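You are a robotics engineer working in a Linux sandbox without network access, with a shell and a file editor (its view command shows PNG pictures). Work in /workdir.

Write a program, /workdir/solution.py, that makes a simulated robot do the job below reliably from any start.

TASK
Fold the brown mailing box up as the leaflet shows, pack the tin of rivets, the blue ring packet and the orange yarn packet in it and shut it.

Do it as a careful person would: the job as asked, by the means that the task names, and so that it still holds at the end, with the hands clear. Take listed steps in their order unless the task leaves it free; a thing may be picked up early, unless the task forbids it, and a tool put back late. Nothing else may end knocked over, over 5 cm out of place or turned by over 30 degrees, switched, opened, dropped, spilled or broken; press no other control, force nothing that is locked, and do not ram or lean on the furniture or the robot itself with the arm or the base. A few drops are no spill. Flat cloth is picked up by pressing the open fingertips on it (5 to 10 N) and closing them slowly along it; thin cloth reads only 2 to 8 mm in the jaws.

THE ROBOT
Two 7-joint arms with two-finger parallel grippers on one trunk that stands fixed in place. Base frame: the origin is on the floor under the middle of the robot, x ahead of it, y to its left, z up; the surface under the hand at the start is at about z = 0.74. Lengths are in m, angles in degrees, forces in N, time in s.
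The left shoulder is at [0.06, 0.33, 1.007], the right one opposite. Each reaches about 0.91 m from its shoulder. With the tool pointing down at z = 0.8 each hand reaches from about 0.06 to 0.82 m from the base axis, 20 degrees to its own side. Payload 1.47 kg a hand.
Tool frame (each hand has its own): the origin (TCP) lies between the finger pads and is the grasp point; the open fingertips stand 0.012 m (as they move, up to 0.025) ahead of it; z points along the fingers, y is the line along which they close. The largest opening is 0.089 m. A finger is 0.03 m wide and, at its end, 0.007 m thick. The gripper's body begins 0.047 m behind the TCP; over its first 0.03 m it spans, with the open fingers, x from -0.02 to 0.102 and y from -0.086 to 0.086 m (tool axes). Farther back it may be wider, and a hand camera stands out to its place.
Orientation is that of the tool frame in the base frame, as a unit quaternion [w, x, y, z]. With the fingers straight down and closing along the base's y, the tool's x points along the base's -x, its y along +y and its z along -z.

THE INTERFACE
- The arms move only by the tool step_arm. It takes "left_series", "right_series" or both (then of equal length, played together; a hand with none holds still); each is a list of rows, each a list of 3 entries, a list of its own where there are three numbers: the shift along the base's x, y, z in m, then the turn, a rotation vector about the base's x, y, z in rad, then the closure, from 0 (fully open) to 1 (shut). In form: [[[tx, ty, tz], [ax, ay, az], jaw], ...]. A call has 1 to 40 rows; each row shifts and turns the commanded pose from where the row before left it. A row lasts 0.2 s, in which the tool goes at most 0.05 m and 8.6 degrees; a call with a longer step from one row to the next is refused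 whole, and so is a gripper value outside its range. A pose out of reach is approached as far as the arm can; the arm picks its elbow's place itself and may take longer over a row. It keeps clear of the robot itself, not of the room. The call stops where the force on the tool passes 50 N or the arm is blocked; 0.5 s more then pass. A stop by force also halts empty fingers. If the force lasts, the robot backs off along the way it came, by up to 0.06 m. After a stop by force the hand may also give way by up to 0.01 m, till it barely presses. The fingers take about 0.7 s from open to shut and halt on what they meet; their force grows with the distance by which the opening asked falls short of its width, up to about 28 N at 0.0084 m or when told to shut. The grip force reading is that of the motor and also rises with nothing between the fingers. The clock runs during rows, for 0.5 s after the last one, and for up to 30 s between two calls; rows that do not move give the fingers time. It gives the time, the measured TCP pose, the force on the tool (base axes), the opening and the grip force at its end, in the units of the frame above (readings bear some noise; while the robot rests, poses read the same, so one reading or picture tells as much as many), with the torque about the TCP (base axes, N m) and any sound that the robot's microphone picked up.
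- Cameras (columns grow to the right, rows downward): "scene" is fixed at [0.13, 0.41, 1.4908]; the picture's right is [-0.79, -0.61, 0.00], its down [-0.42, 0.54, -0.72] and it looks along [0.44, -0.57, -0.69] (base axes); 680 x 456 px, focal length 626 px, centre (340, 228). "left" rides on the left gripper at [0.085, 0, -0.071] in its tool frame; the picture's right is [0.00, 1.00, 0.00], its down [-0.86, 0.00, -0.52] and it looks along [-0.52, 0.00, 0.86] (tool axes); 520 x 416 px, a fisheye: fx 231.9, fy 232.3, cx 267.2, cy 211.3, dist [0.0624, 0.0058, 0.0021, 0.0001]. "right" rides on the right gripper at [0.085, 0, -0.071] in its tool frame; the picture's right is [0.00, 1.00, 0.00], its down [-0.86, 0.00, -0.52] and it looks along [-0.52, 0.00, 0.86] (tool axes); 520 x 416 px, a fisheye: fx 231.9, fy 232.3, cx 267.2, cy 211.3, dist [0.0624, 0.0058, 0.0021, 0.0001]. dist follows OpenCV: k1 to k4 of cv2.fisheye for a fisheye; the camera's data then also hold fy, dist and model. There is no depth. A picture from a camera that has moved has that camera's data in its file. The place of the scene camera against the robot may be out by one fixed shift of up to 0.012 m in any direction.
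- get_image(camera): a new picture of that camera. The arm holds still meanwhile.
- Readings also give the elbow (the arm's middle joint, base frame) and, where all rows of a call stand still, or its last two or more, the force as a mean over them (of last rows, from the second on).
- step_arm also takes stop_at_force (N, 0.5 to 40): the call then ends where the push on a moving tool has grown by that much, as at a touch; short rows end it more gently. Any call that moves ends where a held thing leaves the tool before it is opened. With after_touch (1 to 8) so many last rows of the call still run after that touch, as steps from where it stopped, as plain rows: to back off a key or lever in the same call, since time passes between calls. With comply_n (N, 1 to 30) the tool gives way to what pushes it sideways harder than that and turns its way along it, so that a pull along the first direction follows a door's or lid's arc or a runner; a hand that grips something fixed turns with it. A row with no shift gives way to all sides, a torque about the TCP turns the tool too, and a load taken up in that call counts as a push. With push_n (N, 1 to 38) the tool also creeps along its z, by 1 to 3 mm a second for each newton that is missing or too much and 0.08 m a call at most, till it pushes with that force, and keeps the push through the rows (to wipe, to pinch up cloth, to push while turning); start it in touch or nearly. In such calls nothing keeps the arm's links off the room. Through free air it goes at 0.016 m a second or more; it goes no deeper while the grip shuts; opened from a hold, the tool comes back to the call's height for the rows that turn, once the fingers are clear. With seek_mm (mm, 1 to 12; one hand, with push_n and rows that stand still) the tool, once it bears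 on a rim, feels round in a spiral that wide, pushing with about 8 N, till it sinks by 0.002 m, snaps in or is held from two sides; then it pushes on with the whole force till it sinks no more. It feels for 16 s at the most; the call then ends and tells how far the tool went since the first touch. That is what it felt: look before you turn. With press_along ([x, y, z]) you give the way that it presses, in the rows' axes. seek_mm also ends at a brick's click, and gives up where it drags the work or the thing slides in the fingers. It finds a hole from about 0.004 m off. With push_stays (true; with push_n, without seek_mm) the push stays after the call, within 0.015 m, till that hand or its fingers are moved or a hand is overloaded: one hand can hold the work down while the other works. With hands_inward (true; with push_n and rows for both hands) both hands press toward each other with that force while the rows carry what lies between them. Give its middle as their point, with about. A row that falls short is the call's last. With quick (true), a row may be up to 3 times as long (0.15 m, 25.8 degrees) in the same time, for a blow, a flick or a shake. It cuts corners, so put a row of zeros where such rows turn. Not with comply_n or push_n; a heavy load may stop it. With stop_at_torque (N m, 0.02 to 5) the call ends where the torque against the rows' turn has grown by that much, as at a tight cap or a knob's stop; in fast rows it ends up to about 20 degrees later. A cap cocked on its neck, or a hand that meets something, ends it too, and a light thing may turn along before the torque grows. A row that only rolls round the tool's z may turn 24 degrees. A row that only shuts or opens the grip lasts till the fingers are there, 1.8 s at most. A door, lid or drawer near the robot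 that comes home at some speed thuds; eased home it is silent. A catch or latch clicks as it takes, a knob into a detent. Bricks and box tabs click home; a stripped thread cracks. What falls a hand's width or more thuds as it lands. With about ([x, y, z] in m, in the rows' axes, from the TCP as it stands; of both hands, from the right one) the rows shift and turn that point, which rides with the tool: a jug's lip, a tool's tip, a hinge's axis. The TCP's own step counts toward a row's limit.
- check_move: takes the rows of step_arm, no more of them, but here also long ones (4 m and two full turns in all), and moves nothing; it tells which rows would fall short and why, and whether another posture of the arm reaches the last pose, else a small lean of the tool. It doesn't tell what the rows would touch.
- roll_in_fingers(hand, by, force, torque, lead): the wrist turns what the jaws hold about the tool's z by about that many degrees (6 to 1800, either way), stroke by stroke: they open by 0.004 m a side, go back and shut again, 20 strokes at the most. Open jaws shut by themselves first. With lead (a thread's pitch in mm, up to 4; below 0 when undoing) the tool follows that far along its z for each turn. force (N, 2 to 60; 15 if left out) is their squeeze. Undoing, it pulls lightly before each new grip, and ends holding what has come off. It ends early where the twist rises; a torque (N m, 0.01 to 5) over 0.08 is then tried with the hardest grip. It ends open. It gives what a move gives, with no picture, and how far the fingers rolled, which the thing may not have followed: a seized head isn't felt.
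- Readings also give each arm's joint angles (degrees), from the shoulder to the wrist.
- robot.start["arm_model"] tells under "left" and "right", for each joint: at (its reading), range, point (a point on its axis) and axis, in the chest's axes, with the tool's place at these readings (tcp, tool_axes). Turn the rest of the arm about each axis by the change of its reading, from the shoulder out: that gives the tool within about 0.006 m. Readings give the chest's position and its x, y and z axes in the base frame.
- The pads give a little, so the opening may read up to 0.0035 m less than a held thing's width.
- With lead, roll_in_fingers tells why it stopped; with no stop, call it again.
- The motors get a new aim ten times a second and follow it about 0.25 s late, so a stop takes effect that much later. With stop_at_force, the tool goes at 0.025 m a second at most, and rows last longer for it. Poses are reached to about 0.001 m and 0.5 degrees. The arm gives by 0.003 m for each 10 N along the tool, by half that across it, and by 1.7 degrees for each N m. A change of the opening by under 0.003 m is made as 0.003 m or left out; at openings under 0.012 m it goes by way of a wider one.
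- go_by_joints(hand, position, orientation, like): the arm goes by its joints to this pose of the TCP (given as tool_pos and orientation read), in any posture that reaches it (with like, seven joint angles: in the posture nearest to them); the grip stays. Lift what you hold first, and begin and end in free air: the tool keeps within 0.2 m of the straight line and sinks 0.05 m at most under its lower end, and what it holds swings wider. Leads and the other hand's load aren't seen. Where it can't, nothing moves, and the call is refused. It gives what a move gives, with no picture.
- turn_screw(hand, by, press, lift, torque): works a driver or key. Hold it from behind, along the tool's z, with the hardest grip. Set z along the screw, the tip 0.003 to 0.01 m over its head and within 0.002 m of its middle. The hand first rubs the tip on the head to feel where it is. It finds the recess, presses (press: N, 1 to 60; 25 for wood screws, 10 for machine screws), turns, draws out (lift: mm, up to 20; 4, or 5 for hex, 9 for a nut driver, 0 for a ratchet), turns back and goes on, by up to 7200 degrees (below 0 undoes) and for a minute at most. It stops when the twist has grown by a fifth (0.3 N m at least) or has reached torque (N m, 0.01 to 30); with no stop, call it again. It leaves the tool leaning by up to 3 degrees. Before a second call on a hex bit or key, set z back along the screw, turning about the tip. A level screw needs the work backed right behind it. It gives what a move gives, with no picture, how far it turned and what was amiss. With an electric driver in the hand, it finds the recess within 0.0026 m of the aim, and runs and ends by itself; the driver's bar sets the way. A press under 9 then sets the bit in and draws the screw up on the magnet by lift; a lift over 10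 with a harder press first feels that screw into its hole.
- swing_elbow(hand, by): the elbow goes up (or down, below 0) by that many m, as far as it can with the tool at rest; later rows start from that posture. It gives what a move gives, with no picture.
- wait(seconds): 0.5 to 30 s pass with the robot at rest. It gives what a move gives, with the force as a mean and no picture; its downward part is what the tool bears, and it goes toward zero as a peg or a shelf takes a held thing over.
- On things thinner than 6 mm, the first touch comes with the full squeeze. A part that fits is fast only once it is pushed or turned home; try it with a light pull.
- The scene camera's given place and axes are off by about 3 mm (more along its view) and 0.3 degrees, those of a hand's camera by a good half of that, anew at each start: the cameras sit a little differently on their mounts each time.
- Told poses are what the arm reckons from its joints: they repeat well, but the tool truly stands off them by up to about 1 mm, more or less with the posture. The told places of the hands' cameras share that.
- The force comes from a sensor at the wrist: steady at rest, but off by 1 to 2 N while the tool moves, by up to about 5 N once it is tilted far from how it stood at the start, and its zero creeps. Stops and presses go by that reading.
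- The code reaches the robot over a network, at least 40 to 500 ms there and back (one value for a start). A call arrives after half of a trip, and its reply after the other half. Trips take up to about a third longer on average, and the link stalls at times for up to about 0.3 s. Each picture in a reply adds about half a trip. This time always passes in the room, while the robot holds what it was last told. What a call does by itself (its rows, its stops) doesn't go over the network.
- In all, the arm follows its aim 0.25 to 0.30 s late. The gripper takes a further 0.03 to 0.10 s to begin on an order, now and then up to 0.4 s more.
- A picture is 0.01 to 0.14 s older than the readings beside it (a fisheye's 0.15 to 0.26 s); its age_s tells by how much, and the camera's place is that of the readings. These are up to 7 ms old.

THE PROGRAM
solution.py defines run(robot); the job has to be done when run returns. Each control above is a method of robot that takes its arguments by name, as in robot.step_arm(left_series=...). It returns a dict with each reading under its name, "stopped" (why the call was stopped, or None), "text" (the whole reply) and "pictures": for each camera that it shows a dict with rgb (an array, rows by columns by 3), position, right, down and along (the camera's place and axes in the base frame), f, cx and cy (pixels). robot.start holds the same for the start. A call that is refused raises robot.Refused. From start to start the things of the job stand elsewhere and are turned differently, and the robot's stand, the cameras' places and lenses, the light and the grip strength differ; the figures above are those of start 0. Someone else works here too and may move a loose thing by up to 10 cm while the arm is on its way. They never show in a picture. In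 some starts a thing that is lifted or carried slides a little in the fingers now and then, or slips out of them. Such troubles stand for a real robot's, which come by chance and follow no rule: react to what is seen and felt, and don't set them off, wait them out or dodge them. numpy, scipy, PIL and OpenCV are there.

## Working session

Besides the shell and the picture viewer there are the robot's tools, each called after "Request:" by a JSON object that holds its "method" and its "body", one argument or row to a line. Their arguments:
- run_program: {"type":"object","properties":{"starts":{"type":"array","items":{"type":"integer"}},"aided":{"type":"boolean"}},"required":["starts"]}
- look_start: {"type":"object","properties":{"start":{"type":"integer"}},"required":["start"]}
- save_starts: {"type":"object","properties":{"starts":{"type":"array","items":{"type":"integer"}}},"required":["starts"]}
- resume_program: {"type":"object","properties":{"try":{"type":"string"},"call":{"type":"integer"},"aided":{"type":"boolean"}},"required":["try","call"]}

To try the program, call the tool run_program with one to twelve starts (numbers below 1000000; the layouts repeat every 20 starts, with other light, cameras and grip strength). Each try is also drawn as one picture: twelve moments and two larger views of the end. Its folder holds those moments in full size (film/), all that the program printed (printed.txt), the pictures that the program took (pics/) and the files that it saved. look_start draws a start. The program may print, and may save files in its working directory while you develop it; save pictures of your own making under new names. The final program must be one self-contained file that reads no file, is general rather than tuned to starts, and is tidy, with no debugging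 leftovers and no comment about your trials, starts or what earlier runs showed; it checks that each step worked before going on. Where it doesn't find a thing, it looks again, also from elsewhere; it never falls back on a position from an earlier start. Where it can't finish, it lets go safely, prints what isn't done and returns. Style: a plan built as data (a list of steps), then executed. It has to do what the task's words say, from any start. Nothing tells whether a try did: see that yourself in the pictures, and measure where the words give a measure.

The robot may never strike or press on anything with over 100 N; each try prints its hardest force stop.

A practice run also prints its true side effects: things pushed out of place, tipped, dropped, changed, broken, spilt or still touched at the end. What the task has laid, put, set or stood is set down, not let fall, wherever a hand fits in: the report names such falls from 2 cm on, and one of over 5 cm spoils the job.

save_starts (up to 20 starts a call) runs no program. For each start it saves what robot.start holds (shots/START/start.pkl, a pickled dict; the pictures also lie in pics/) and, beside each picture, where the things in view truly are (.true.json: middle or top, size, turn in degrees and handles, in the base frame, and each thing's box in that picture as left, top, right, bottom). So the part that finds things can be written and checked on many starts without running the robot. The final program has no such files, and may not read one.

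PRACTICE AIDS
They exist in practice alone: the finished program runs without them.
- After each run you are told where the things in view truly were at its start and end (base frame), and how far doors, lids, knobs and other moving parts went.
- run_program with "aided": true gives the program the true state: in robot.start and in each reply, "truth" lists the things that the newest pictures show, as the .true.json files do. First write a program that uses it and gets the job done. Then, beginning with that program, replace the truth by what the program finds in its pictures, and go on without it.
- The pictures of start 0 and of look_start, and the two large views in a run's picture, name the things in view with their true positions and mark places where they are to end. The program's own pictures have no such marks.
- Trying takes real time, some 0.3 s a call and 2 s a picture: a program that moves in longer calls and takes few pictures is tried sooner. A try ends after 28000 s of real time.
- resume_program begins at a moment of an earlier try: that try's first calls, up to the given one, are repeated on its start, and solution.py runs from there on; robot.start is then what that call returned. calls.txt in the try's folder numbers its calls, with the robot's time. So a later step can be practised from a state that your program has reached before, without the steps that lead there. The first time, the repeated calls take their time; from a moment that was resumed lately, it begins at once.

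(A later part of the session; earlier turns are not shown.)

```bash
cd /workdir; cat src/c_hands.py src/d_job.py; cat src/dev.py
```

```text
# ---------------------------------------------------------------- the arms

CLEAR_HEIGHT = 215


class Arm:
    """One arm's joints, to pick a posture with the elbow up and the wrist unflipped."""

    def __init__(self, hand, start):
        model, chest = start["arm_model"][hand], from_robot(start["chest position"])
        self.side = 1 if hand == "right" else -1
        self.at, self.range, self.axes = (np.array(model[key]) for key in ("at", "range", "axis"))
        self.points = chest + 1000 * np.array(model["point"])
        self.tcp = chest + 1000 * np.array(model["tcp"])
        self.tool = Rotation.from_matrix(np.array(model["tool_axes"]).T).as_matrix()

    def forward(self, angles):
        """The tool's place and axes, and each joint's point and axis."""
        spin, shift, points, axes = np.eye(3), np.zeros(3), [], []
        for point, axis, change in zip(self.points, self.axes, angles - self.at):
            points.append(spin @ point + shift)
            axes.append(spin @ axis)
            spin = spin @ turn(axis, change)
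            shift = points[-1] - spin @ point
        return spin @ self.tcp + shift, spin @ self.tool, np.array(points), np.array(axes)

    def solve(self, pose, angles):
        """Joint angles for a pose, found from these, and by how much they miss it."""
        for _ in range(60):
            place, tool, points, axes = self.forward(angles)
            miss = np.r_[pose.place - place, 300 * Rotation.from_matrix(pose.axes @ tool.T).as_rotvec()]
            if np.linalg.norm(miss) < 0.2:
                break
            slope = np.vstack([np.cross(axes, place - points).T, 300 * axes.T])
            change = np.degrees(slope.T @ np.linalg.solve(slope @ slope.T + 100 * np.eye(6), miss))
            angles = np.clip(angles + change * min(1, 15 / np.abs(change).max()), *self.range.T)
        return angles, np.linalg.norm(miss)

    def posture(self, pose):
        swing = self.side * self.span(pose.place - 250 * pose.axes[:, 2])[1]
        found = [self.solve(pose, vec(swing, 10, 0, 90, 0, 80, roll)) for roll in (-120, 0, 120)]
        return min(found, key=lambda f: 100 * f[1] + np.abs(f[0]) @ vec(0, 0, 1, 0, 0.5, 0, 0.2))[0]

    def span(self, point):
        """A point's level distance from the shoulder, and its azimuth."""
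        x, y, _ = point - self.points[0]
        return np.hypot(x, y), np.degrees(np.arctan2(y, x))

    def reaching(self, points):
        """Tool axes for these points of the table: the camera away from the shoulder, leaning back if it is far."""
        distance, away = max(map(self.span, points))
        return pointing_down(away, np.clip((distance - 620) / 7, 0, 35), away + 180)

    def overhead(self, pose):
        """A pose raised to a clear height, and drawn toward the shoulder if it would stretch the arm there."""
        pose = raised(pose)
        while self.span(pose.place)[0] > 550 and self.posture(pose)[3] < 40:
            pose = moved(pose, -15 * level(self.span(pose.place)[1]))
        return pose


def relative(start, end):
    """The shift and the rotation vector from one pose to another."""
    return end.place - start.place, Rotation.from_matrix(end.axes @ start.axes.T).as_rotvec()


def moved(pose, shift):
    return pose._replace(place=pose.place + shift)


def raised(pose, height=CLEAR_HEIGHT):
    return moved(pose, UP * max(0, height - pose.place[2]))


def row(start, end):
    shift, spin = relative(start, end)
    return [(shift / 1000).tolist(), spin.tolist(), float(np.clip(1 - end.gap / WIDEST, 0, 1))]


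def in_steps(start, stops, step, swing):
    """Stops (each a pose by hand) with as many poses between as keep each row short."""
    frames = []
    for stop in stops:
        moves = {hand: relative(start[hand], stop[hand]) for hand in stop}
        count = int(np.ceil(max(max(np.linalg.norm(shift) / step, np.degrees(np.linalg.norm(spin)) / swing, 1)
                                for shift, spin in moves.values())))
        for share in np.arange(1, count + 1) / count:
            frames.append({hand: Pose(start[hand].place + share * shift,
                                      Rotation.from_rotvec(share * spin).as_matrix() @ start[hand].axes,
                                      stop[hand].gap) for hand, (shift, spin) in moves.items()})
        start = stop
    return frames


class Hands:
    """Both hands: where they are aimed, and what they feel and see."""

    def __init__(self, robot):
        self.robot, self.reading = robot, robot.start
        self.arms = {hand: Arm(hand, robot.start) for hand in HANDS}
        self.aim = {hand: self.pose(hand) for hand in HANDS}
        self.zero = {hand: np.zeros(3) for hand in HANDS}
        self.mounting = {hand: np.zeros(6) for hand in HANDS}
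        self.heard = ""

    def pose(self, hand):
        w, x, y, z = self.reading[f"{hand}_orientation"]
        return Pose(from_robot(self.reading[f"{hand}_tool_pos"]), Rotation.from_quat([x, y, z, w]).as_matrix(),
                    1000 * self.reading[f"{hand}_finger_gap"])

    def force(self, hand):
        return vec(*self.reading[f"{hand}_wrist_force"]) - self.zero[hand]

    def grips(self, hand):
        return self.pose(hand).gap > self.aim[hand].gap + 5

    def tare(self, hand):
        self.zero[hand] = vec(*self.reading[f"{hand}_wrist_force"])

    def wait(self, seconds):
        self.reading = self.robot.wait(seconds=seconds)

    def shot(self, hand):
        picture = self.robot.get_image(camera=hand)["pictures"][hand]
        return Shot(picture, self.mounting[hand], np.vstack([hand_balls(self.pose(each)) for each in HANDS]))

    def jump(self, hand, pose):
        """Go to a pose in free air by the joints, into a good posture."""
        x, y, z, w = Rotation.from_matrix(pose.axes).as_quat().tolist()
        self.reading = self.robot.go_by_joints(hand=hand, position=to_robot(pose.place), orientation=[w, x, y, z],
                                               like=self.arms[hand].posture(pose).tolist())
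        self.aim[hand] = self.pose(hand)._replace(gap=self.aim[hand].gap)

    def move(self, step=45, swing=8, still=0, touch=None, **ways):
        """Take either hand or both through lists of poses. Tells whether a touch of that force ended it."""
        stops = [dict(zip(ways, poses)) for poses in zip(*ways.values())]
        frames = in_steps(self.aim, stops + stops[-1:] * still, step, swing)
        options = {"stop_at_force": touch} if touch else {}
        while frames:
            batch = frames[:40]
            series = {f"{hand}_series": [row(a[hand], b[hand]) for a, b in zip([self.aim] + batch, batch)]
                      for hand in batch[0]}
            self.reading = self.robot.step_arm(**series, **options)
            self.heard += " ".join(re.findall("heard.*", self.reading["text"]))
            stopped, meant = self.reading["stopped"], {**self.aim, **batch[-1]}
            if not stopped and "out of reach" not in self.reading["text"]:
                self.aim, frames = meant, frames[40:]
                continue
            self.aim = {hand: self.pose(hand)._replace(gap=meant[hand].gap) for hand in HANDS}
            if stopped and "left the tool" in stopped:
                rest = frames[int(re.search(r"row (\d+)", stopped)[1]) - 1:]
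                frames = in_steps(self.aim, [{**meant, **frame} for frame in rest], step, swing)
            elif stopped and touch and "limit" not in stopped and "blocked" not in stopped:
                return True
            else:
                raise Setback(stopped or "a pose was out of reach")
        return False

    def go(self, hand, *poses, **options):
        return self.move(**{hand: poses}, **options)

    def ease(self, hand, pose):
        """Go gently to a pose that should be free, and take the force there as zero."""
        if self.go(hand, pose, touch=6, still=2):
            raise Setback("a hand met something on its way down")
        self.tare(hand)

    def bearing(self, hand, force, give, shift=0.0):
        """The pose, shifted so, at which a hand that gives by so many mm a newton would feel this force."""
        return moved(self.aim[hand], shift + (self.force(hand) - force) * give)

    def above(self, **poses):
        """Rise, and go to high over these poses."""
        for stop in (self.aim, {**self.aim, **poses}):
            self.move(still=1, **{hand: [self.arms[hand].overhead(pose)] for hand, pose in stop.items()})


# ---------------------------------------------------------------- what is known of the table

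VIEWPOINTS = [((470, 220), (470, -220)), ((430, 100), (430, -400)), ((560, 320), (560, -100))]


def viewpoint(spot):
    return Box().tip((*spot, 290), pointing_down(0, 12, 180))


class Job:
    """The hands, the box as last seen, and the table."""

    def __init__(self, robot):
        self.hands = Hands(robot)
        self.box = Box()
        self.shots, self.edge, self.picked_at = [], None, None

    @property
    def middle(self):
        return vec(self.edge + 250, 50, 0)

    def look_from(self, left, right):
        self.hands.above(left=left, right=right)
        self.shots = [self.hands.shot(hand) for hand in HANDS]

    def look_over_box(self, camera=FAR, height=220):
        self.look_from(self.box.tip((10, -140, height), pointing_down(camera)),
                       self.box.tip((10, 120, height), pointing_down(camera)))

    def settle(self, box, creases):
        """Fit a guess at the box to the pictures. Tells whether the fit was good enough to keep."""
        charts = charts_round(box, self.shots, 80, 3.0)
        box = fit(box, charts, (), 9)
        for name in creases:
            box = scan(box, charts, name)
        box = fit(box, charts, creases, 5)
        charts = charts_round(box, self.shots, 20, 1.2)
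        box = fit(box, charts, creases, 2)
        if agreement(box, charts) > 0.8:
            self.box = box
        return self.box is box

    def find(self, creases):
        """Search the whole table for the box, from one viewpoint after another."""
        for spots in VIEWPOINTS:
            self.look_from(*map(viewpoint, spots))
            if self.settle(search(self.box, self.shots, range(0, 360, 5)), creases):
                return
        raise Setback("the box is not to be seen")

    def look(self, creases=()):
        """Measure the box's place and these creases."""
        for _ in range(2):
            self.look_over_box()
            if self.settle(self.box, creases):
                return
            if not self.settle(search(self.box, self.shots, self.box["yaw"] + np.arange(-40, 41, 5)), creases):
                self.find(creases)

    def seek(self, item):
        """Search the table for an item: in the newest pictures, and then from one viewpoint after another."""
        for spots in (None, *VIEWPOINTS):
            if spots:
                self.look_from(*map(viewpoint, spots))
            seen = sight(item, self.shots, self.middle, 420)
            if seen:
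                return seen
        raise Setback(f"the {item.name} is not to be seen")


# ======================= DEV HOOKS (never in the final file)
import pickle, glob, copy, builtins, time, traceback
np.set_printoptions(suppress=True, linewidth=220, precision=1)
def log(*a):
    with open('log.txt','a') as f: builtins.print(*a,file=f)
print=log
TN={'near side':'right side','far side':'left side','near front ear':'right front ear','far front ear':'left front ear','near back ear':'right back ear','far back ear':'left back ear','front wall':'front wall','wall top':'wall top','inner wall':'inner wall','back wall':'back wall','lid':'lid','near wing':'right lid wing','far wing':'left lid wing','flap':'lid flap'}
AB=lambda n:n if n in('lid','flap','tilt') else ''.join(w[0] for w in n.split())
PIV={'right side':(76.5,0),'left side':(-76.5,0),'front wall':(0,-76.5),'back wall':(0,76.5)}
class Spy:
    def __init__(s,robot,n=0): s._r=robot; s.n=n; s.start=robot.start; s.Refused=robot.Refused; s.T={}; s.reset(); s.job=None; s.trace=False; s.last=None
    def reset(s): s.j6=[999,999]; s.j5=[0,0]; s.cl=999; s.F=[0,0]; s.j7=[0,0]; s.j4=[999,999]
    def __getattr__(s,k):
        f=getattr(s._r,k)
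        def g(**kw):
            s.n+=1; r=f(**kw); s.last=r if k!='get_image' else s.last
            for t in r.get('truth') or []: s.T[t['name']]=t
            for i,h in enumerate(HANDS):
                q=r.get(h+'_joint angles')
                if q: s.j6[i]=min(s.j6[i],q[5]); s.j5[i]=max(s.j5[i],abs(q[4])); s.j7[i]=max(s.j7[i],abs(q[6])); s.j4[i]=min(s.j4[i],q[3]); s.F[i]=max(s.F[i],np.linalg.norm(r[h+'_wrist_force']))
            x=[l[:200] for l in r.get('text','').split('\n') if ('heard' in l or 'stopped' in l or 'reach' in l) and not l.startswith('stops so far') and 'as much as was asked' not in l]
            if x: log('    @%d'%s.n,x)
            if s.trace and k in('step_arm','wait'): s.state('   @%d'%s.n,True)
            return r
        return g
    def true_box(s):
        b=s.T.get('brown mailing box')
        if not b: return None
        out=Box({n:s.T['brown mailing box '+m]['now'] for n,m in TN.items() if 'now' in s.T.get('brown mailing box '+m,{})})
        yaw=b['yaw']; tilt=b['tilt']; c=np.array(b['centre'])*1000
        a,d=s.T.get('brown mailing box right side'),s.T.get('brown mailing box left side')
        if a and d:
            v=np.array(a['pivot'])-d['pivot']; y2=np.degrees(np.arctan2(v[1],v[0]))
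            if abs(wrap(y2-yaw))<1: yaw=yaw+wrap(y2-yaw)/2
        o=c-turn(UP,yaw)@tipped((0,0,1.5),tilt)
        out.update(x=o[0],y=o[1],yaw=yaw,tilt=tilt); out['back wall']=out['back wall']-tilt
        return out
    def state(s,tag,hands=False):
        t=s.true_box(); b=s.job.box; o=''
        if hands:
            for h in HANDS:
                H=s.job.hands; H.reading=s.last; p=H.pose(h); tip=b.local(p.place+p.axes[:,2]*tip_reach(p.gap))
                if tip[2]<190: o+='%s%s g%.0f F%s '%(h[0],np.round(tip,DIGITS),p.gap,H.force(h)@b.axes)+(str(vec(*s.last[h+'_joint angles'])) if h in JOINTS else '')
        if t:
            o+='err%s %.1f '%(b.local(t.origin)[:2],wrap(t['yaw']-b['yaw']))
            o+=' '.join(('%s=%.1f' if hands else '%s=%.0f')%(AB(n),t[n])+('/%.0f'%b[n] if not hands and abs(b[n]-t[n])>4 else '') for n in (SHOW if hands and SHOW else list(TN)+['tilt']) if (abs(t[n])>1.5 or abs(b[n])>4) and (hands or not (b[n]==90 and abs(t[n]-90)<2.5)))
            o+=''.join(' %s%s'%(i.name[0],np.round(t.local(from_robot(s.T[i.name]['centre']))).astype(int)) for i in ITEMS if i.name in s.T and np.abs(t.local(from_robot(s.T[i.name]['centre']))).max()<100)
        else: o+=' '.join('%s=%.0f'%(AB(n),b[n]) for n in list(TN)+['tilt'] if abs(b[n])>1 and b[n]!=90)
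        log(tag,o)
_in_steps=in_steps
def in_steps(start,stops,step,swing):
    fr=_in_steps(start,stops,step,swing)
    for f in fr:
        A,B=(hand_balls({**start,**f}[h]) for h in HANDS)
        SPY.cl=min(SPY.cl,(np.linalg.norm(A[:,None,:3]-B[None,:,:3],axis=2)-A[:,3][:,None]-B[:,3][None]).min())
    return fr
_move=Hands.move
def split(self,step=45,swing=8,still=0,touch=None,**ways):
    n=len(next(iter(ways.values())))
    if not (SPY.trace and SPLIT) or touch or n<2: return _move(self,step,swing,still,touch,**ways)
    for k in range(n): _move(self,step,swing,still if k==n-1 else 0,None,**{h:[w[k]] for h,w in ways.items()})
Hands.move=split; SPLIT=True
_agreement=agreement
def agreement(box,charts):
    a=_agreement(box,charts); SPY.agree.append(round(float(a),2))
    SPY.looks.append((SPY.n,dict(box),dict(SPY.true_box() or {}),[(c.shot.picture,c.shot.clear,SPY.job.hands.mounting[h].copy()) for c,h in zip(charts,HANDS)])); return a
_me=mounting_errors
def mounting_errors(box,shots):
    t0=time.time(); e=_me(box,shots); log('   mount',{h:np.round(v,2).tolist() for h,v in e.items()},'%.0fs'%(time.time()-t0))
    pickle.dump((dict(box),dict(SPY.true_box() or {}),{h:[(s.picture,s.clear) for s in v] for h,v in shots.items()}),open('calib.pkl','wb')); return e
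_sight=sight
def sight(item,shots,middle,reach):
    r=_sight(item,shots,middle,reach); t=SPY.T.get(item.name)
    SPY.sights.append((SPY.n,item.name,middle,reach,t,[(s.picture,np.packbits(s.clear),s.eye,s.axes) for s in shots]))
    o='none' if r is None else '%s y%.0f m%.2f'%(np.round(r.place[:2]),r.yaw%180,r.misfit)
    if t and r: o+=' err%s z%.0f y%.0f t%.0f'%(np.array(t['centre'][:2])*1000-r.place[:2],t['centre'][2]*1000-740,t['yaw']%180,t['tilt'])
    if VERBOSE or r is None or (t and np.abs(np.array(t['centre'][:2])*1000-r.place[:2]).max()>6): log('      see',item.name[:4],reach,o)
    return r
DIGITS=0; VERBOSE=False; SHOW=None; JOINTS=()
def run(robot):
    global SPY
    first=0; SPY=Spy(robot); SPY.agree=[]; SPY.looks=[]; SPY.sights=[]
    if RESUME:
        m,first=min(((pickle.load(open('/workdir/runs/%s/marks.pkl'%r,'rb'))[k],k) for r,k in RESUME),key=lambda c:abs(c[0]['reading']['time']-robot.start['time']))
        SPY.n=m['n']; SPY.T=m['T']; SPY.start={**m['reading'],**robot.start,'arm_model':m['arms'],'chest position':[0,0,1.0068]}
    job=Job(SPY); SPY.job=job; SPY.last=SPY.start; marks={}
    if RESUME:
        job.hands.aim={h:Pose(*a) for h,a in m['aim'].items()}; job.box=Box(m['box'])
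        for k,v in m['rest'].items(): setattr(job,k,v)
        job.hands.mounting=m['mount']; job.shots=[Shot(p,m['mount'][k],np.vstack([hand_balls(job.hands.pose(h)) for h in HANDS])) for p,k in zip(m['shots'],HANDS)]
    try:
        for number,step in list(enumerate(PLAN))[first:LAST+1]:
            marks[number]=copy.deepcopy(dict(n=SPY.n,mount=job.hands.mounting,T=SPY.T,arms=SPY.start['arm_model'],reading={k:v for k,v in job.hands.reading.items() if k!='pictures'},aim={h:tuple(a) for h,a in job.hands.aim.items()},box=dict(job.box),shots=[s.picture for s in job.shots],rest={k:v for k,v in vars(job).items() if k not in('hands','box','shots')}))
            pickle.dump(marks,open('marks.pkl','wb'))
            SPY.reset(); SPY.agree=[]; SPY.trace=number in TRACE; n0=SPY.n
            ok=carry_out(job,step); SPY.trace=False
            SPY.state('%d %s @%d t%.0f [%.0f %.0f %.0f] ag%s cl%.0f F%.0f/%.0f j4 %.0f/%.0f j5 %.0f/%.0f j6 %.0f/%.0f j7 %.0f/%.0f |'%(number,step.name[-16:],n0,job.hands.reading['time'],job.box['x'],job.box['y'],job.box['yaw'],SPY.agree,SPY.cl,*SPY.F,*SPY.j4,*SPY.j5,*SPY.j6,*SPY.j7))
            if not ok: log('GAVE UP'); break
        else:
            marks[number+1]=copy.deepcopy(dict(n=SPY.n,mount=job.hands.mounting,T=SPY.T,arms=SPY.start['arm_model'],reading={k:v for k,v in job.hands.reading.items() if k!='pictures'},aim={h:tuple(a) for h,a in job.hands.aim.items()},box=dict(job.box),shots=[s.picture for s in job.shots],rest={k:v for k,v in vars(job).items() if k not in('hands','box','shots')}))
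            pickle.dump(marks,open('marks.pkl','wb')); log('END @%d'%SPY.n)
    except Exception: log(traceback.format_exc())
    pickle.dump(SPY.looks,open('looks.pkl','wb')); pickle.dump(SPY.sights,open('sights.pkl','wb'))
_co=carry_out
def carry_out(job,step):
    ok=_co(job,step)
    if CREEP and step.name=='shut the lid':
        for _ in range(2):
            job.hands.wait(30); job.hands.shot('left'); job.hands.shot('right'); t=SPY.true_box(); log('   creep',[round(t[n],1) for n in('back wall','lid','flap')])
    return ok
CREEP=False
_drag=drag
def drag(job,goal):
    b=job.box; log('    drag from [%.0f %.0f %.1f] to [%.0f %.0f %.0f]'%(b['x'],b['y'],b['yaw'],goal['x'],goal['y'],goal['yaw']))
    try: _drag(job,goal)
    except Setback as e: log('     drag:',e); raise
```

```bash
cd /workdir; cat src/a_geometry.py src/b_vision.py
```

```text
import re
from collections import namedtuple
from contextlib import suppress
from functools import lru_cache

import cv2
import numpy as np
from scipy.spatial.transform import Rotation

# Lengths are in mm and angles in degrees. Heights count from the table's top.
TABLE_Z = 740.0
HANDS = ("left", "right")
OTHER = {"left": "right", "right": "left"}
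UP = np.array([0.0, 0.0, 1.0])
WIDEST = 88.8

Pose = namedtuple("Pose", "place axes gap")


class Setback(Exception):
    """A step did not go as meant; it may be tried again."""


# ---------------------------------------------------------------- geometry

def vec(*values):
    return np.array(values, float)


def level(azimuth):
    """The level unit vector at this azimuth."""
    return vec(np.cos(np.radians(azimuth)), np.sin(np.radians(azimuth)), 0)


def turn(axis, angle):
    x, y, z = np.asarray(axis, float) / np.linalg.norm(axis)
    k = np.array([[0, -z, y], [z, 0, -x], [-y, x, 0]])
    return np.eye(3) + np.sin(np.radians(angle)) * k + (1 - np.cos(np.radians(angle))) * k @ k


def wrap(angle):
    return (angle + 180) % 360 - 180


def from_robot(position):
    return np.asarray(position, float) * 1000 - TABLE_Z * UP


def to_robot(point):
    return [float(v) for v in (point + TABLE_Z * UP) / 1000]


def pointing_down(camera, lean=0, toward=0):
    """Tool axes: fingers down, the camera at one azimuth, the hand leaning toward another."""
    return turn(level(toward + 90), lean) @ turn(UP, camera - 180) @ np.diag([-1.0, 1.0, -1.0])


def tip_reach(gap):
    """How far the fingertips stand ahead of the TCP at this opening."""
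    return float(np.interp(gap, (0, 22, 44, 58, 75, 89), (24.3, 24.8, 23.3, 21, 17.2, 12.3)))


def hand_balls(pose):
    """The hand and wrist as rows of x, y, z and radius."""
    gap, tip = pose.gap, tip_reach(pose.gap)
    balls = [(0, 0, -72, 27), (0, 0, -165, 42), (0, 0, -200, 44), (0, 0, -240, 48), (0, 0, -280, 55),
             (90, 0, -80, 22), (65, 0, -103, 9), (48, 0, -115, 9)]
    for s in (-1, 1):
        for x in (-10, 0, 10):
            balls += [(x, s * (gap / 2 + 3), tip - 5, 6)]
            balls += [(0.8 * x, s * (gap / 2 + 6), tip - back, 8) for back in (16, 28)]
        link = np.linspace((0, s * (gap / 2 + 9), tip - 42), (0, s * (44 + 0.36 * gap), -47 - 0.24 * gap), 4)
        balls += [(*point, 13) for point in link]
        balls += [(0, s * 28, -72, 27), (0, s * 22, -100, 33), (0, s * 16, -130, 37)]
    balls = np.array(balls, float)
    return np.column_stack([pose.place + balls[:, :3] @ pose.axes.T, balls[:, 3]])


# ---------------------------------------------------------------- the box
# Its frame lies under the middle of the floor: y points to the lid, x to the near side.

NEAR, BACK, FAR, FRONT = 0, 90, 180, 270
CARD = 3.0


def symmetric(*half):
    return list(half) + [(-x, y) for x, y in half]


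def flipped(outline):
    return [(-x, y) for x, y in outline]


SIDE = [(76.5, -73.5), (121.5, -73.5), (121.5, 73.5), (76.5, 73.5)]
FRONT_EAR = [(80, -73.5), (120, -73.5), (120, -113), (110, -131), (80, -131)]
BACK_EAR = [(80, 73.5), (119, 73.5), (119, 106), (109, 126), (80, 126)]
WING = [(71, 128), (73, 128), (85, 135), (100, 152), (109.5, 168), (109.5, 244), (73, 258), (71, 258)]

# name: (the panel it hangs on, the way it lies from its crease, the crease's offset, its flat outline)
PANELS = {
    "floor": (None, 0, 0, symmetric((76.5, -76.5), (76.5, 76.5))),
    "near side": ("floor", NEAR, 76.5, SIDE),
    "far side": ("floor", FAR, 76.5, flipped(SIDE)),
    "near front ear": ("near side", FRONT, 73.5, FRONT_EAR),
    "far front ear": ("far side", FRONT, 73.5, flipped(FRONT_EAR)),
    "near back ear": ("near side", BACK, 73.5, BACK_EAR),
    "far back ear": ("far side", BACK, 73.5, flipped(BACK_EAR)),
    "front wall": ("floor", FRONT, 76.5, symmetric((77, -76.5), (77, -121.5))),
    "wall top": ("front wall", FRONT, 121.5, symmetric((74, -121.5), (74, -128))),
    "inner wall": ("wall top", FRONT, 128, symmetric((73.5, -128), (71, -171), (60, -173))),
    "back wall": ("floor", BACK, 76.5, symmetric((77, 76.5), (77, 122))),
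    "lid": ("back wall", BACK, 122, symmetric((73, 122), (73, 265.5))),
    "near wing": ("lid", NEAR, 71, WING),
    "far wing": ("lid", FAR, 71, flipped(WING)),
    "flap": ("lid", BACK, 264, symmetric((67, 264), (56.5, 302))),
}
SLABS = {name: np.array([(x, y, z) for x, y in panel[3] for z in (0, CARD)], float)
         for name, panel in PANELS.items()}


@lru_cache(maxsize=4096)
def crease(way, offset, angle):
    """The rigid motion that folds a panel up about its crease."""
    motion = np.eye(4)
    hinge = level(way) * offset + UP * CARD / 2
    motion[:3, :3] = turn(level(way - 90), angle)
    motion[:3, 3] = hinge - motion[:3, :3] @ hinge
    return motion


def tipped(point, tilt):
    """Where a point of the tray is when the tray is tipped up about the back wall's crease."""
    return (crease(BACK, 76.5, -tilt) @ np.append(point, 1))[:3]


class Box(dict):
    """The box's place (x, y, yaw), the tray's tilt and the angle of each crease."""

    def __missing__(self, key):
        return 0.0

    def but(self, changes):
        return Box({**self, **changes})

    def moved(self, shift, twist):
        return self.but({"x": self["x"] + shift[0], "y": self["y"] + shift[1], "yaw": self["yaw"] + twist})

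    @property
    def axes(self):
        return turn(UP, self["yaw"])

    @property
    def origin(self):
        return vec(self["x"], self["y"], 0)

    def world(self, point):
        return self.origin + np.asarray(point, float) @ self.axes.T

    def local(self, point):
        return (point - self.origin) @ self.axes

    def tip(self, point, axes, gap=0.0, offset=(0, 0)):
        """The pose that brings the fingers' end to a point of the box, the tool's axes being these."""
        axes = self.axes @ axes
        return Pose(self.world(point) - axes @ vec(*offset, tip_reach(gap)), axes, gap)

    def pad(self, point, axes, gap, way):
        """Likewise for the end of the pad that stands this way from the other."""
        return self.tip(point, axes, gap, (0, np.sign(axes[:, 1] @ level(way)) * gap / 2))

    def heel(self, point, axes):
        """Likewise for the corner of the shut fingers that points away from the camera."""
        return self.tip(point, axes, 0.0, (-15, 0))

    def slabs(self):
        """The corners of every panel, in the world."""
        root = np.eye(4)
        root[:3, :3], root[:3, 3] = self.axes, self.origin
        frames = {None: root @ crease(BACK, 76.5, -self["tilt"])}
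        corners = []
        for name, (parent, way, offset, _) in PANELS.items():
            angle = self[name] + (self["tilt"] if name == "back wall" else 0)
            frames[name] = frames[parent] @ crease(way, offset, angle)
            corners.append(SLABS[name] @ frames[name][:3, :3].T + frames[name][:3, 3])
        return corners


# ---------------------------------------------------------------- seeing

PLACE = ("x", "y", "yaw")


def project(picture, eye, axes, points):
    """Pixels of world points in a hand camera's fisheye picture."""
    x, y, z = np.moveaxis((points - eye) @ axes, -1, 0)
    radius = np.maximum(np.hypot(x, y), 1e-9)
    theta = np.arctan2(radius, z)
    scale = theta * np.polyval([*picture["dist"][::-1], 1], theta ** 2) / radius
    return np.stack([picture["cx"] + picture["f"] * x * scale,
                     picture["cy"] + picture["fy"] * y * scale], -1).astype(np.float32)


def remounted(eye, axes, error):
    """A camera's place and axes after a shift and a turn in its own axes."""
    return eye + axes @ error[:3], axes @ Rotation.from_rotvec(np.radians(error[3:])).as_matrix()


class Shot:
    """A hand camera's picture, balanced to a grey table, and where the robot doesn't hide it."""

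    def __init__(self, picture, error, balls):
        self.picture = picture
        told = np.column_stack([picture[axis] for axis in ("right", "down", "along")])
        self.eye, self.axes = remounted(from_robot(picture["position"]), told, error)
        rgb = cv2.GaussianBlur(picture["rgb"].astype(np.float32), (0, 0), 0.6) + 4
        rows, columns = np.indices(rgb.shape[:2])
        self.clear = ((np.hypot(columns - picture["cx"], rows - picture["cy"]) < 255) & (rows < 335)).astype(np.uint8)
        spans = np.linalg.norm(balls[:, :3] - self.eye, axis=1)
        for ball, span, pixel in zip(balls, spans, self.pixels(balls[:, :3])):
            if ball[3] < 0.3 * span or span > 130:
                radius = picture["f"] * np.arcsin(min(1.0, (1.1 * ball[3] + 2) / span))
                cv2.circle(self.clear, (int(pixel[0]), int(pixel[1])), int(radius), 0, -1)
        seen = rgb[self.clear > 0]
        seen = seen[seen.min(1) > 0.6 * np.median(seen.min(1))]
        warmth = np.log(seen[:, 0] / seen[:, 2])
        grey = np.percentile(seen[np.abs(warmth - np.percentile(warmth, 20)) < 0.08], 70, axis=0)
        self.rgb, self.white = (rgb / grey).astype(np.float32), 249 / grey

    def pixels(self, points):
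        return project(self.picture, self.eye, self.axes, points)


class Chart:
    """A shot laid out on a level plane, as a map seen from above."""

    def __init__(self, shot, low, high, step, height=0.0):
        self.shot, self.low, self.step, self.height = shot, np.asarray(low, float)[:2], step, height
        x, y = np.meshgrid(np.arange(low[0], high[0], step), np.arange(low[1], high[1], step))
        self.points = np.dstack([x, y, np.full_like(x, height)])
        pixels = shot.pixels(self.points)
        self.rgb = cv2.remap(shot.rgb, pixels, None, cv2.INTER_LINEAR, borderValue=(1, 1, 1))
        self.seen = cv2.remap(shot.clear, pixels, None, cv2.INTER_NEAREST) > 0
        self.warmth = np.log(self.rgb[..., 0] / self.rgb[..., 2])
        self.trust = (np.clip((self.rgb[..., 0] - 0.1) / 0.1, 0, 1) * self.seen).astype(np.float32)
        self.brown = np.clip((self.warmth - 0.28) / 0.16, -1, 1) * self.trust
        self.detail = ((shot.eye[2] - height) ** 2 / ((self.points - shot.eye) ** 2).sum(2)).astype(np.float32)

    def cover(self, solids):
        """What convex solids hide of the plane from the camera, as a mask from 0 to 1."""
        mask, eye = np.zeros(self.seen.shape, np.uint8), self.shot.eye
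        for solid in solids:
            stretch = (eye[2] - self.height) / np.maximum(eye[2] - solid[:, 2:], 20)
            pixels = (eye[:2] + (solid[:, :2] - eye[:2]) * stretch - self.low) / self.step
            cv2.fillConvexPoly(mask, cv2.convexHull((pixels * 16).astype(np.int32)), 255, cv2.LINE_AA, 4)
        return mask.astype(np.float32) / 255

    def misfit(self, solids, blur):
        """How much more or less brown there is than these solids would make."""
        excess = (self.brown - self.trust * (2 * self.cover(solids) - 1)) * self.detail
        return cv2.GaussianBlur(excess, (0, 0), blur / self.step).ravel() * self.step * np.sqrt(blur / 60)


def charts_round(box, shots, margin, step):
    charts, corners = [], np.vstack(box.slabs())
    for shot in shots:
        stretch = shot.eye[2] / np.maximum(shot.eye[2] - corners[:, 2:], 0.4 * shot.eye[2])
        shadow = shot.eye[:2] + (corners[:, :2] - shot.eye[:2]) * stretch
        charts.append(Chart(shot, shadow.min(0) - margin, shadow.max(0) + margin, step))
    return charts


def least_misfit(misfit, start, spread, rounds):
    """The values near these, by about their spread, that make a misfit least (Gauss-Newton)."""
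    change, units = np.zeros(len(start)), np.eye(len(start))
    for _ in range(rounds):
        values = start + change * spread
        slope = np.array([misfit(values + unit * spread / 2) - misfit(values - unit * spread / 2) for unit in units])
        change -= np.linalg.solve(slope @ slope.T + units, slope @ misfit(values) + change)
    return start + change * spread


def fit(box, charts, creases, blur):
    """The box with its place and these creases changed to suit the pictures."""
    names = (*PLACE, *creases)

    def misfit(values):
        slabs = box.but(dict(zip(names, values))).slabs()
        return np.concatenate([chart.misfit(slabs, blur) for chart in charts])

    spread = blur * vec(1.5, 1.5, 0.5, *[3] * len(creases))
    return box.but(dict(zip(names, least_misfit(misfit, vec(*(box[name] for name in names)), spread, 4))))


def mounting_errors(box, shots):
    """How each camera sits on its hand, from its shots of the flat blank out of several directions."""
    charts = {hand: charts_round(box, shots[hand], 25, 1.5) for hand in HANDS}

    def misfit(values):
        slabs, parts = box.but(dict(zip(PLACE, values))).slabs(), []
        for hand, error in zip(HANDS, values[3:].reshape(2, 6)):
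            for chart in charts[hand]:
                shot = chart.shot
                eye, axes = remounted(shot.eye, shot.axes, error)
                parts.append(chart.misfit([shot.eye + (slab - eye) @ axes @ shot.axes.T for slab in slabs], 3))
        return np.concatenate(parts)

    start = vec(*(box[name] for name in PLACE), *np.zeros(12))
    values = least_misfit(misfit, start, vec(4, 4, 1, *[2, 2, 2.5, 0.3, 0.3, 0.3] * 2), 4)
    return dict(zip(HANDS, values[3:].reshape(2, 6)))


def scan(box, charts, name):
    """The box with that angle of a crease which suits the pictures best; in doubt, the one it has."""
    def merit(guess):
        brown = sum(np.vdot(chart.cover(guess.slabs()), chart.brown) * chart.step ** 2 for chart in charts)
        return brown - 4 * abs(guess[name] - box[name])

    return max([box] + [box.but({name: float(angle)}) for angle in range(0, 121, 6)], key=merit)


def agreement(box, charts):
    """The share of the outline's rim that is brown within and not brown without."""
    good = total = 0.0
    for chart in charts:
        inside = (chart.cover(box.slabs()) > 0.5).astype(np.uint8)
        for side, sign in ((inside, 1), (1 - inside, -1)):
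            depth = cv2.distanceTransform(side, cv2.DIST_L2, 3) * chart.step
            rim = chart.brown[(depth > 3) & (depth < 9)] * sign
            good, total = good + (rim > 0.2).sum(), total + (np.abs(rim) > 0.2).sum()
    return good / total if total * charts[0].step ** 2 > 3000 else 0.0


def search(box, shots, yaws):
    """The place on the whole table that suits a box of this shape best."""
    step, half = 4.0, 340
    charts = [Chart(shot, (-150, -1050), (1200, 750), step) for shot in shots]
    brown = sum(chart.brown for chart in charts) / np.maximum(sum(chart.seen for chart in charts), 1)
    stencil = Chart(shots[0], box.origin - half, box.origin + half, step)
    best = (-np.inf, box)
    for yaw in yaws:
        inside = stencil.cover(box.but({"yaw": yaw}).slabs())
        rim = cv2.dilate(inside, np.ones((11, 11))) - inside
        match = cv2.matchTemplate(brown.astype(np.float32), inside - 2 * rim, cv2.TM_CCORR)
        _, value, _, corner = cv2.minMaxLoc(match)
        x, y = charts[0].low + np.array(corner) * step + half
        if value > best[0]:
            best = (value, box.but({"x": x, "y": y, "yaw": yaw}))
    return best[1]


def table_edge(shots, beyond):
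    """The x of the table's front edge, short of a place that is on the table."""
    xs, steps = np.arange(100.0, beyond, 4), []
    for shot in shots:
        chart = Chart(shot, (xs[0], -450), (beyond, 350), 4)
        light = np.where(chart.seen & (np.abs(chart.warmth) < 0.3), np.log(chart.rgb.mean(2)), np.nan)
        steps.append(light[:, 6:] - light[:, :-6])
    steps = np.vstack(steps)
    known = np.isfinite(steps).sum(0)
    if known.max() < 40:
        raise Setback("the table's edge is not in view")
    rising = ((steps > 0.15).sum(0) > 0.6 * known) & (known >= 40)
    return xs[3:-3][rising].max() if rising.any() else xs[3:-3][known >= 40].min()


def clutter(box, shots, edge):
    """Points of the coloured things that lie on the table to the left of the box."""
    points = []
    for shot in shots:
        chart = Chart(shot, (edge, box["y"]), (edge + 500, 450), 4)
        coloured = chart.seen & (np.abs(chart.warmth) > 0.45) & (chart.rgb.max(2) > 0.25)
        own = cv2.dilate(chart.cover(box.slabs()), np.ones((7, 7))) > 0
        others = cv2.morphologyEx((coloured & ~own).astype(np.uint8), cv2.MORPH_OPEN, np.ones((3, 3)))
        points.append(chart.points[others > 0][:, :2])
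    return np.vstack(points)



# The colours are told by differences of linear light, which glare leaves as they are.

def yellow(r, g, b):
    return (np.abs(r - g) < 0.7 * (g - b)) & (g - b > 0.4 * np.minimum(g, 1.5) + 0.02)


def blue(r, g, b):
    return (b - r > 0.3 * np.minimum(b, 1) + 0.02) & (b - g > 0.2 * np.minimum(b, 1))


def orange(r, g, b):
    strength = (r - g) * ((r - g > 1.7 * (g - b)) & (r - g < 8 * (g - b)))
    return (strength > max(0.7, 0.45 * strength.max())) | ((strength > 0) & (b < 0.085 * r))


# size and patch are the sides of an item and of its coloured part, which is seen at height above its foot.
Item = namedtuple("Item", "name size patch height colour")
TIN = Item("tin of rivets", (47, 47), (32, 32), 17, yellow)
BLUE = Item("blue ring packet", (52, 40), (52, 40), 9, blue)
ORANGE = Item("orange yarn packet", (48, 42), (48, 42), 9, orange)
ITEMS = (TIN, BLUE, ORANGE)
BOARD = 6

Sighting = namedtuple("Sighting", "place yaw misfit")


def patches(chart, colour):
    """The outlines of a colour's patches, taking in more and more of the glare that they border on."""
    light = chart.rgb ** 2.2
    coloured = colour(*cv2.split(light)) & chart.seen
    for glare in (np.inf, chart.shot.white ** 2.2, 1.7, 1.4, 1.15, 0.95):
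        count, labels = cv2.connectedComponents((coloured | (light > glare).any(2)).astype(np.uint8))
        tinted = np.bincount(labels[coloured], minlength=count) > 0.05 * np.bincount(labels.ravel())
        mask = tinted[labels].astype(np.uint8)
        for operation, width in ((cv2.MORPH_CLOSE, 17), (cv2.MORPH_OPEN, 9)):
            disc = cv2.getStructuringElement(cv2.MORPH_ELLIPSE, (int(width / chart.step) | 1,) * 2)
            mask = cv2.morphologyEx(mask, operation, disc)
        yield from cv2.findContours(mask, cv2.RETR_EXTERNAL, cv2.CHAIN_APPROX_SIMPLE)[0]


def sight(item, shots, middle, reach):
    """The best match for an item within reach of a point, with the azimuth of its long side, or None."""
    found, step = [], 1.0 if reach < 150 else 2.0
    for shot in shots:
        chart = Chart(shot, middle - reach, middle + reach, step, BOARD + item.height)
        for outline in patches(chart, item.colour):
            centre, sides, yaw = cv2.minAreaRect(outline)
            place = vec(*(chart.low + step * np.array(centre)), 0)
            raggedness = 1 - cv2.contourArea(outline) / max(np.prod(sides), 1)
            for quarter in (0, 90):
                # A packet's side adds to its patch toward the camera.
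                slant = [abs((shot.eye - place) @ level(yaw + quarter + way)) / shot.eye[2] for way in (0, 90)]
                expected = np.array(item.patch) + 2 * (17 - item.height) * np.array(slant)
                misfit = np.abs(step * (np.roll(sides, quarter // 90) + 1) / expected - 1).max()
                found.append(Sighting(place, yaw + quarter, misfit + raggedness))
    return min((each for each in found if each.misfit < 0.42), key=lambda each: each.misfit, default=None)
```

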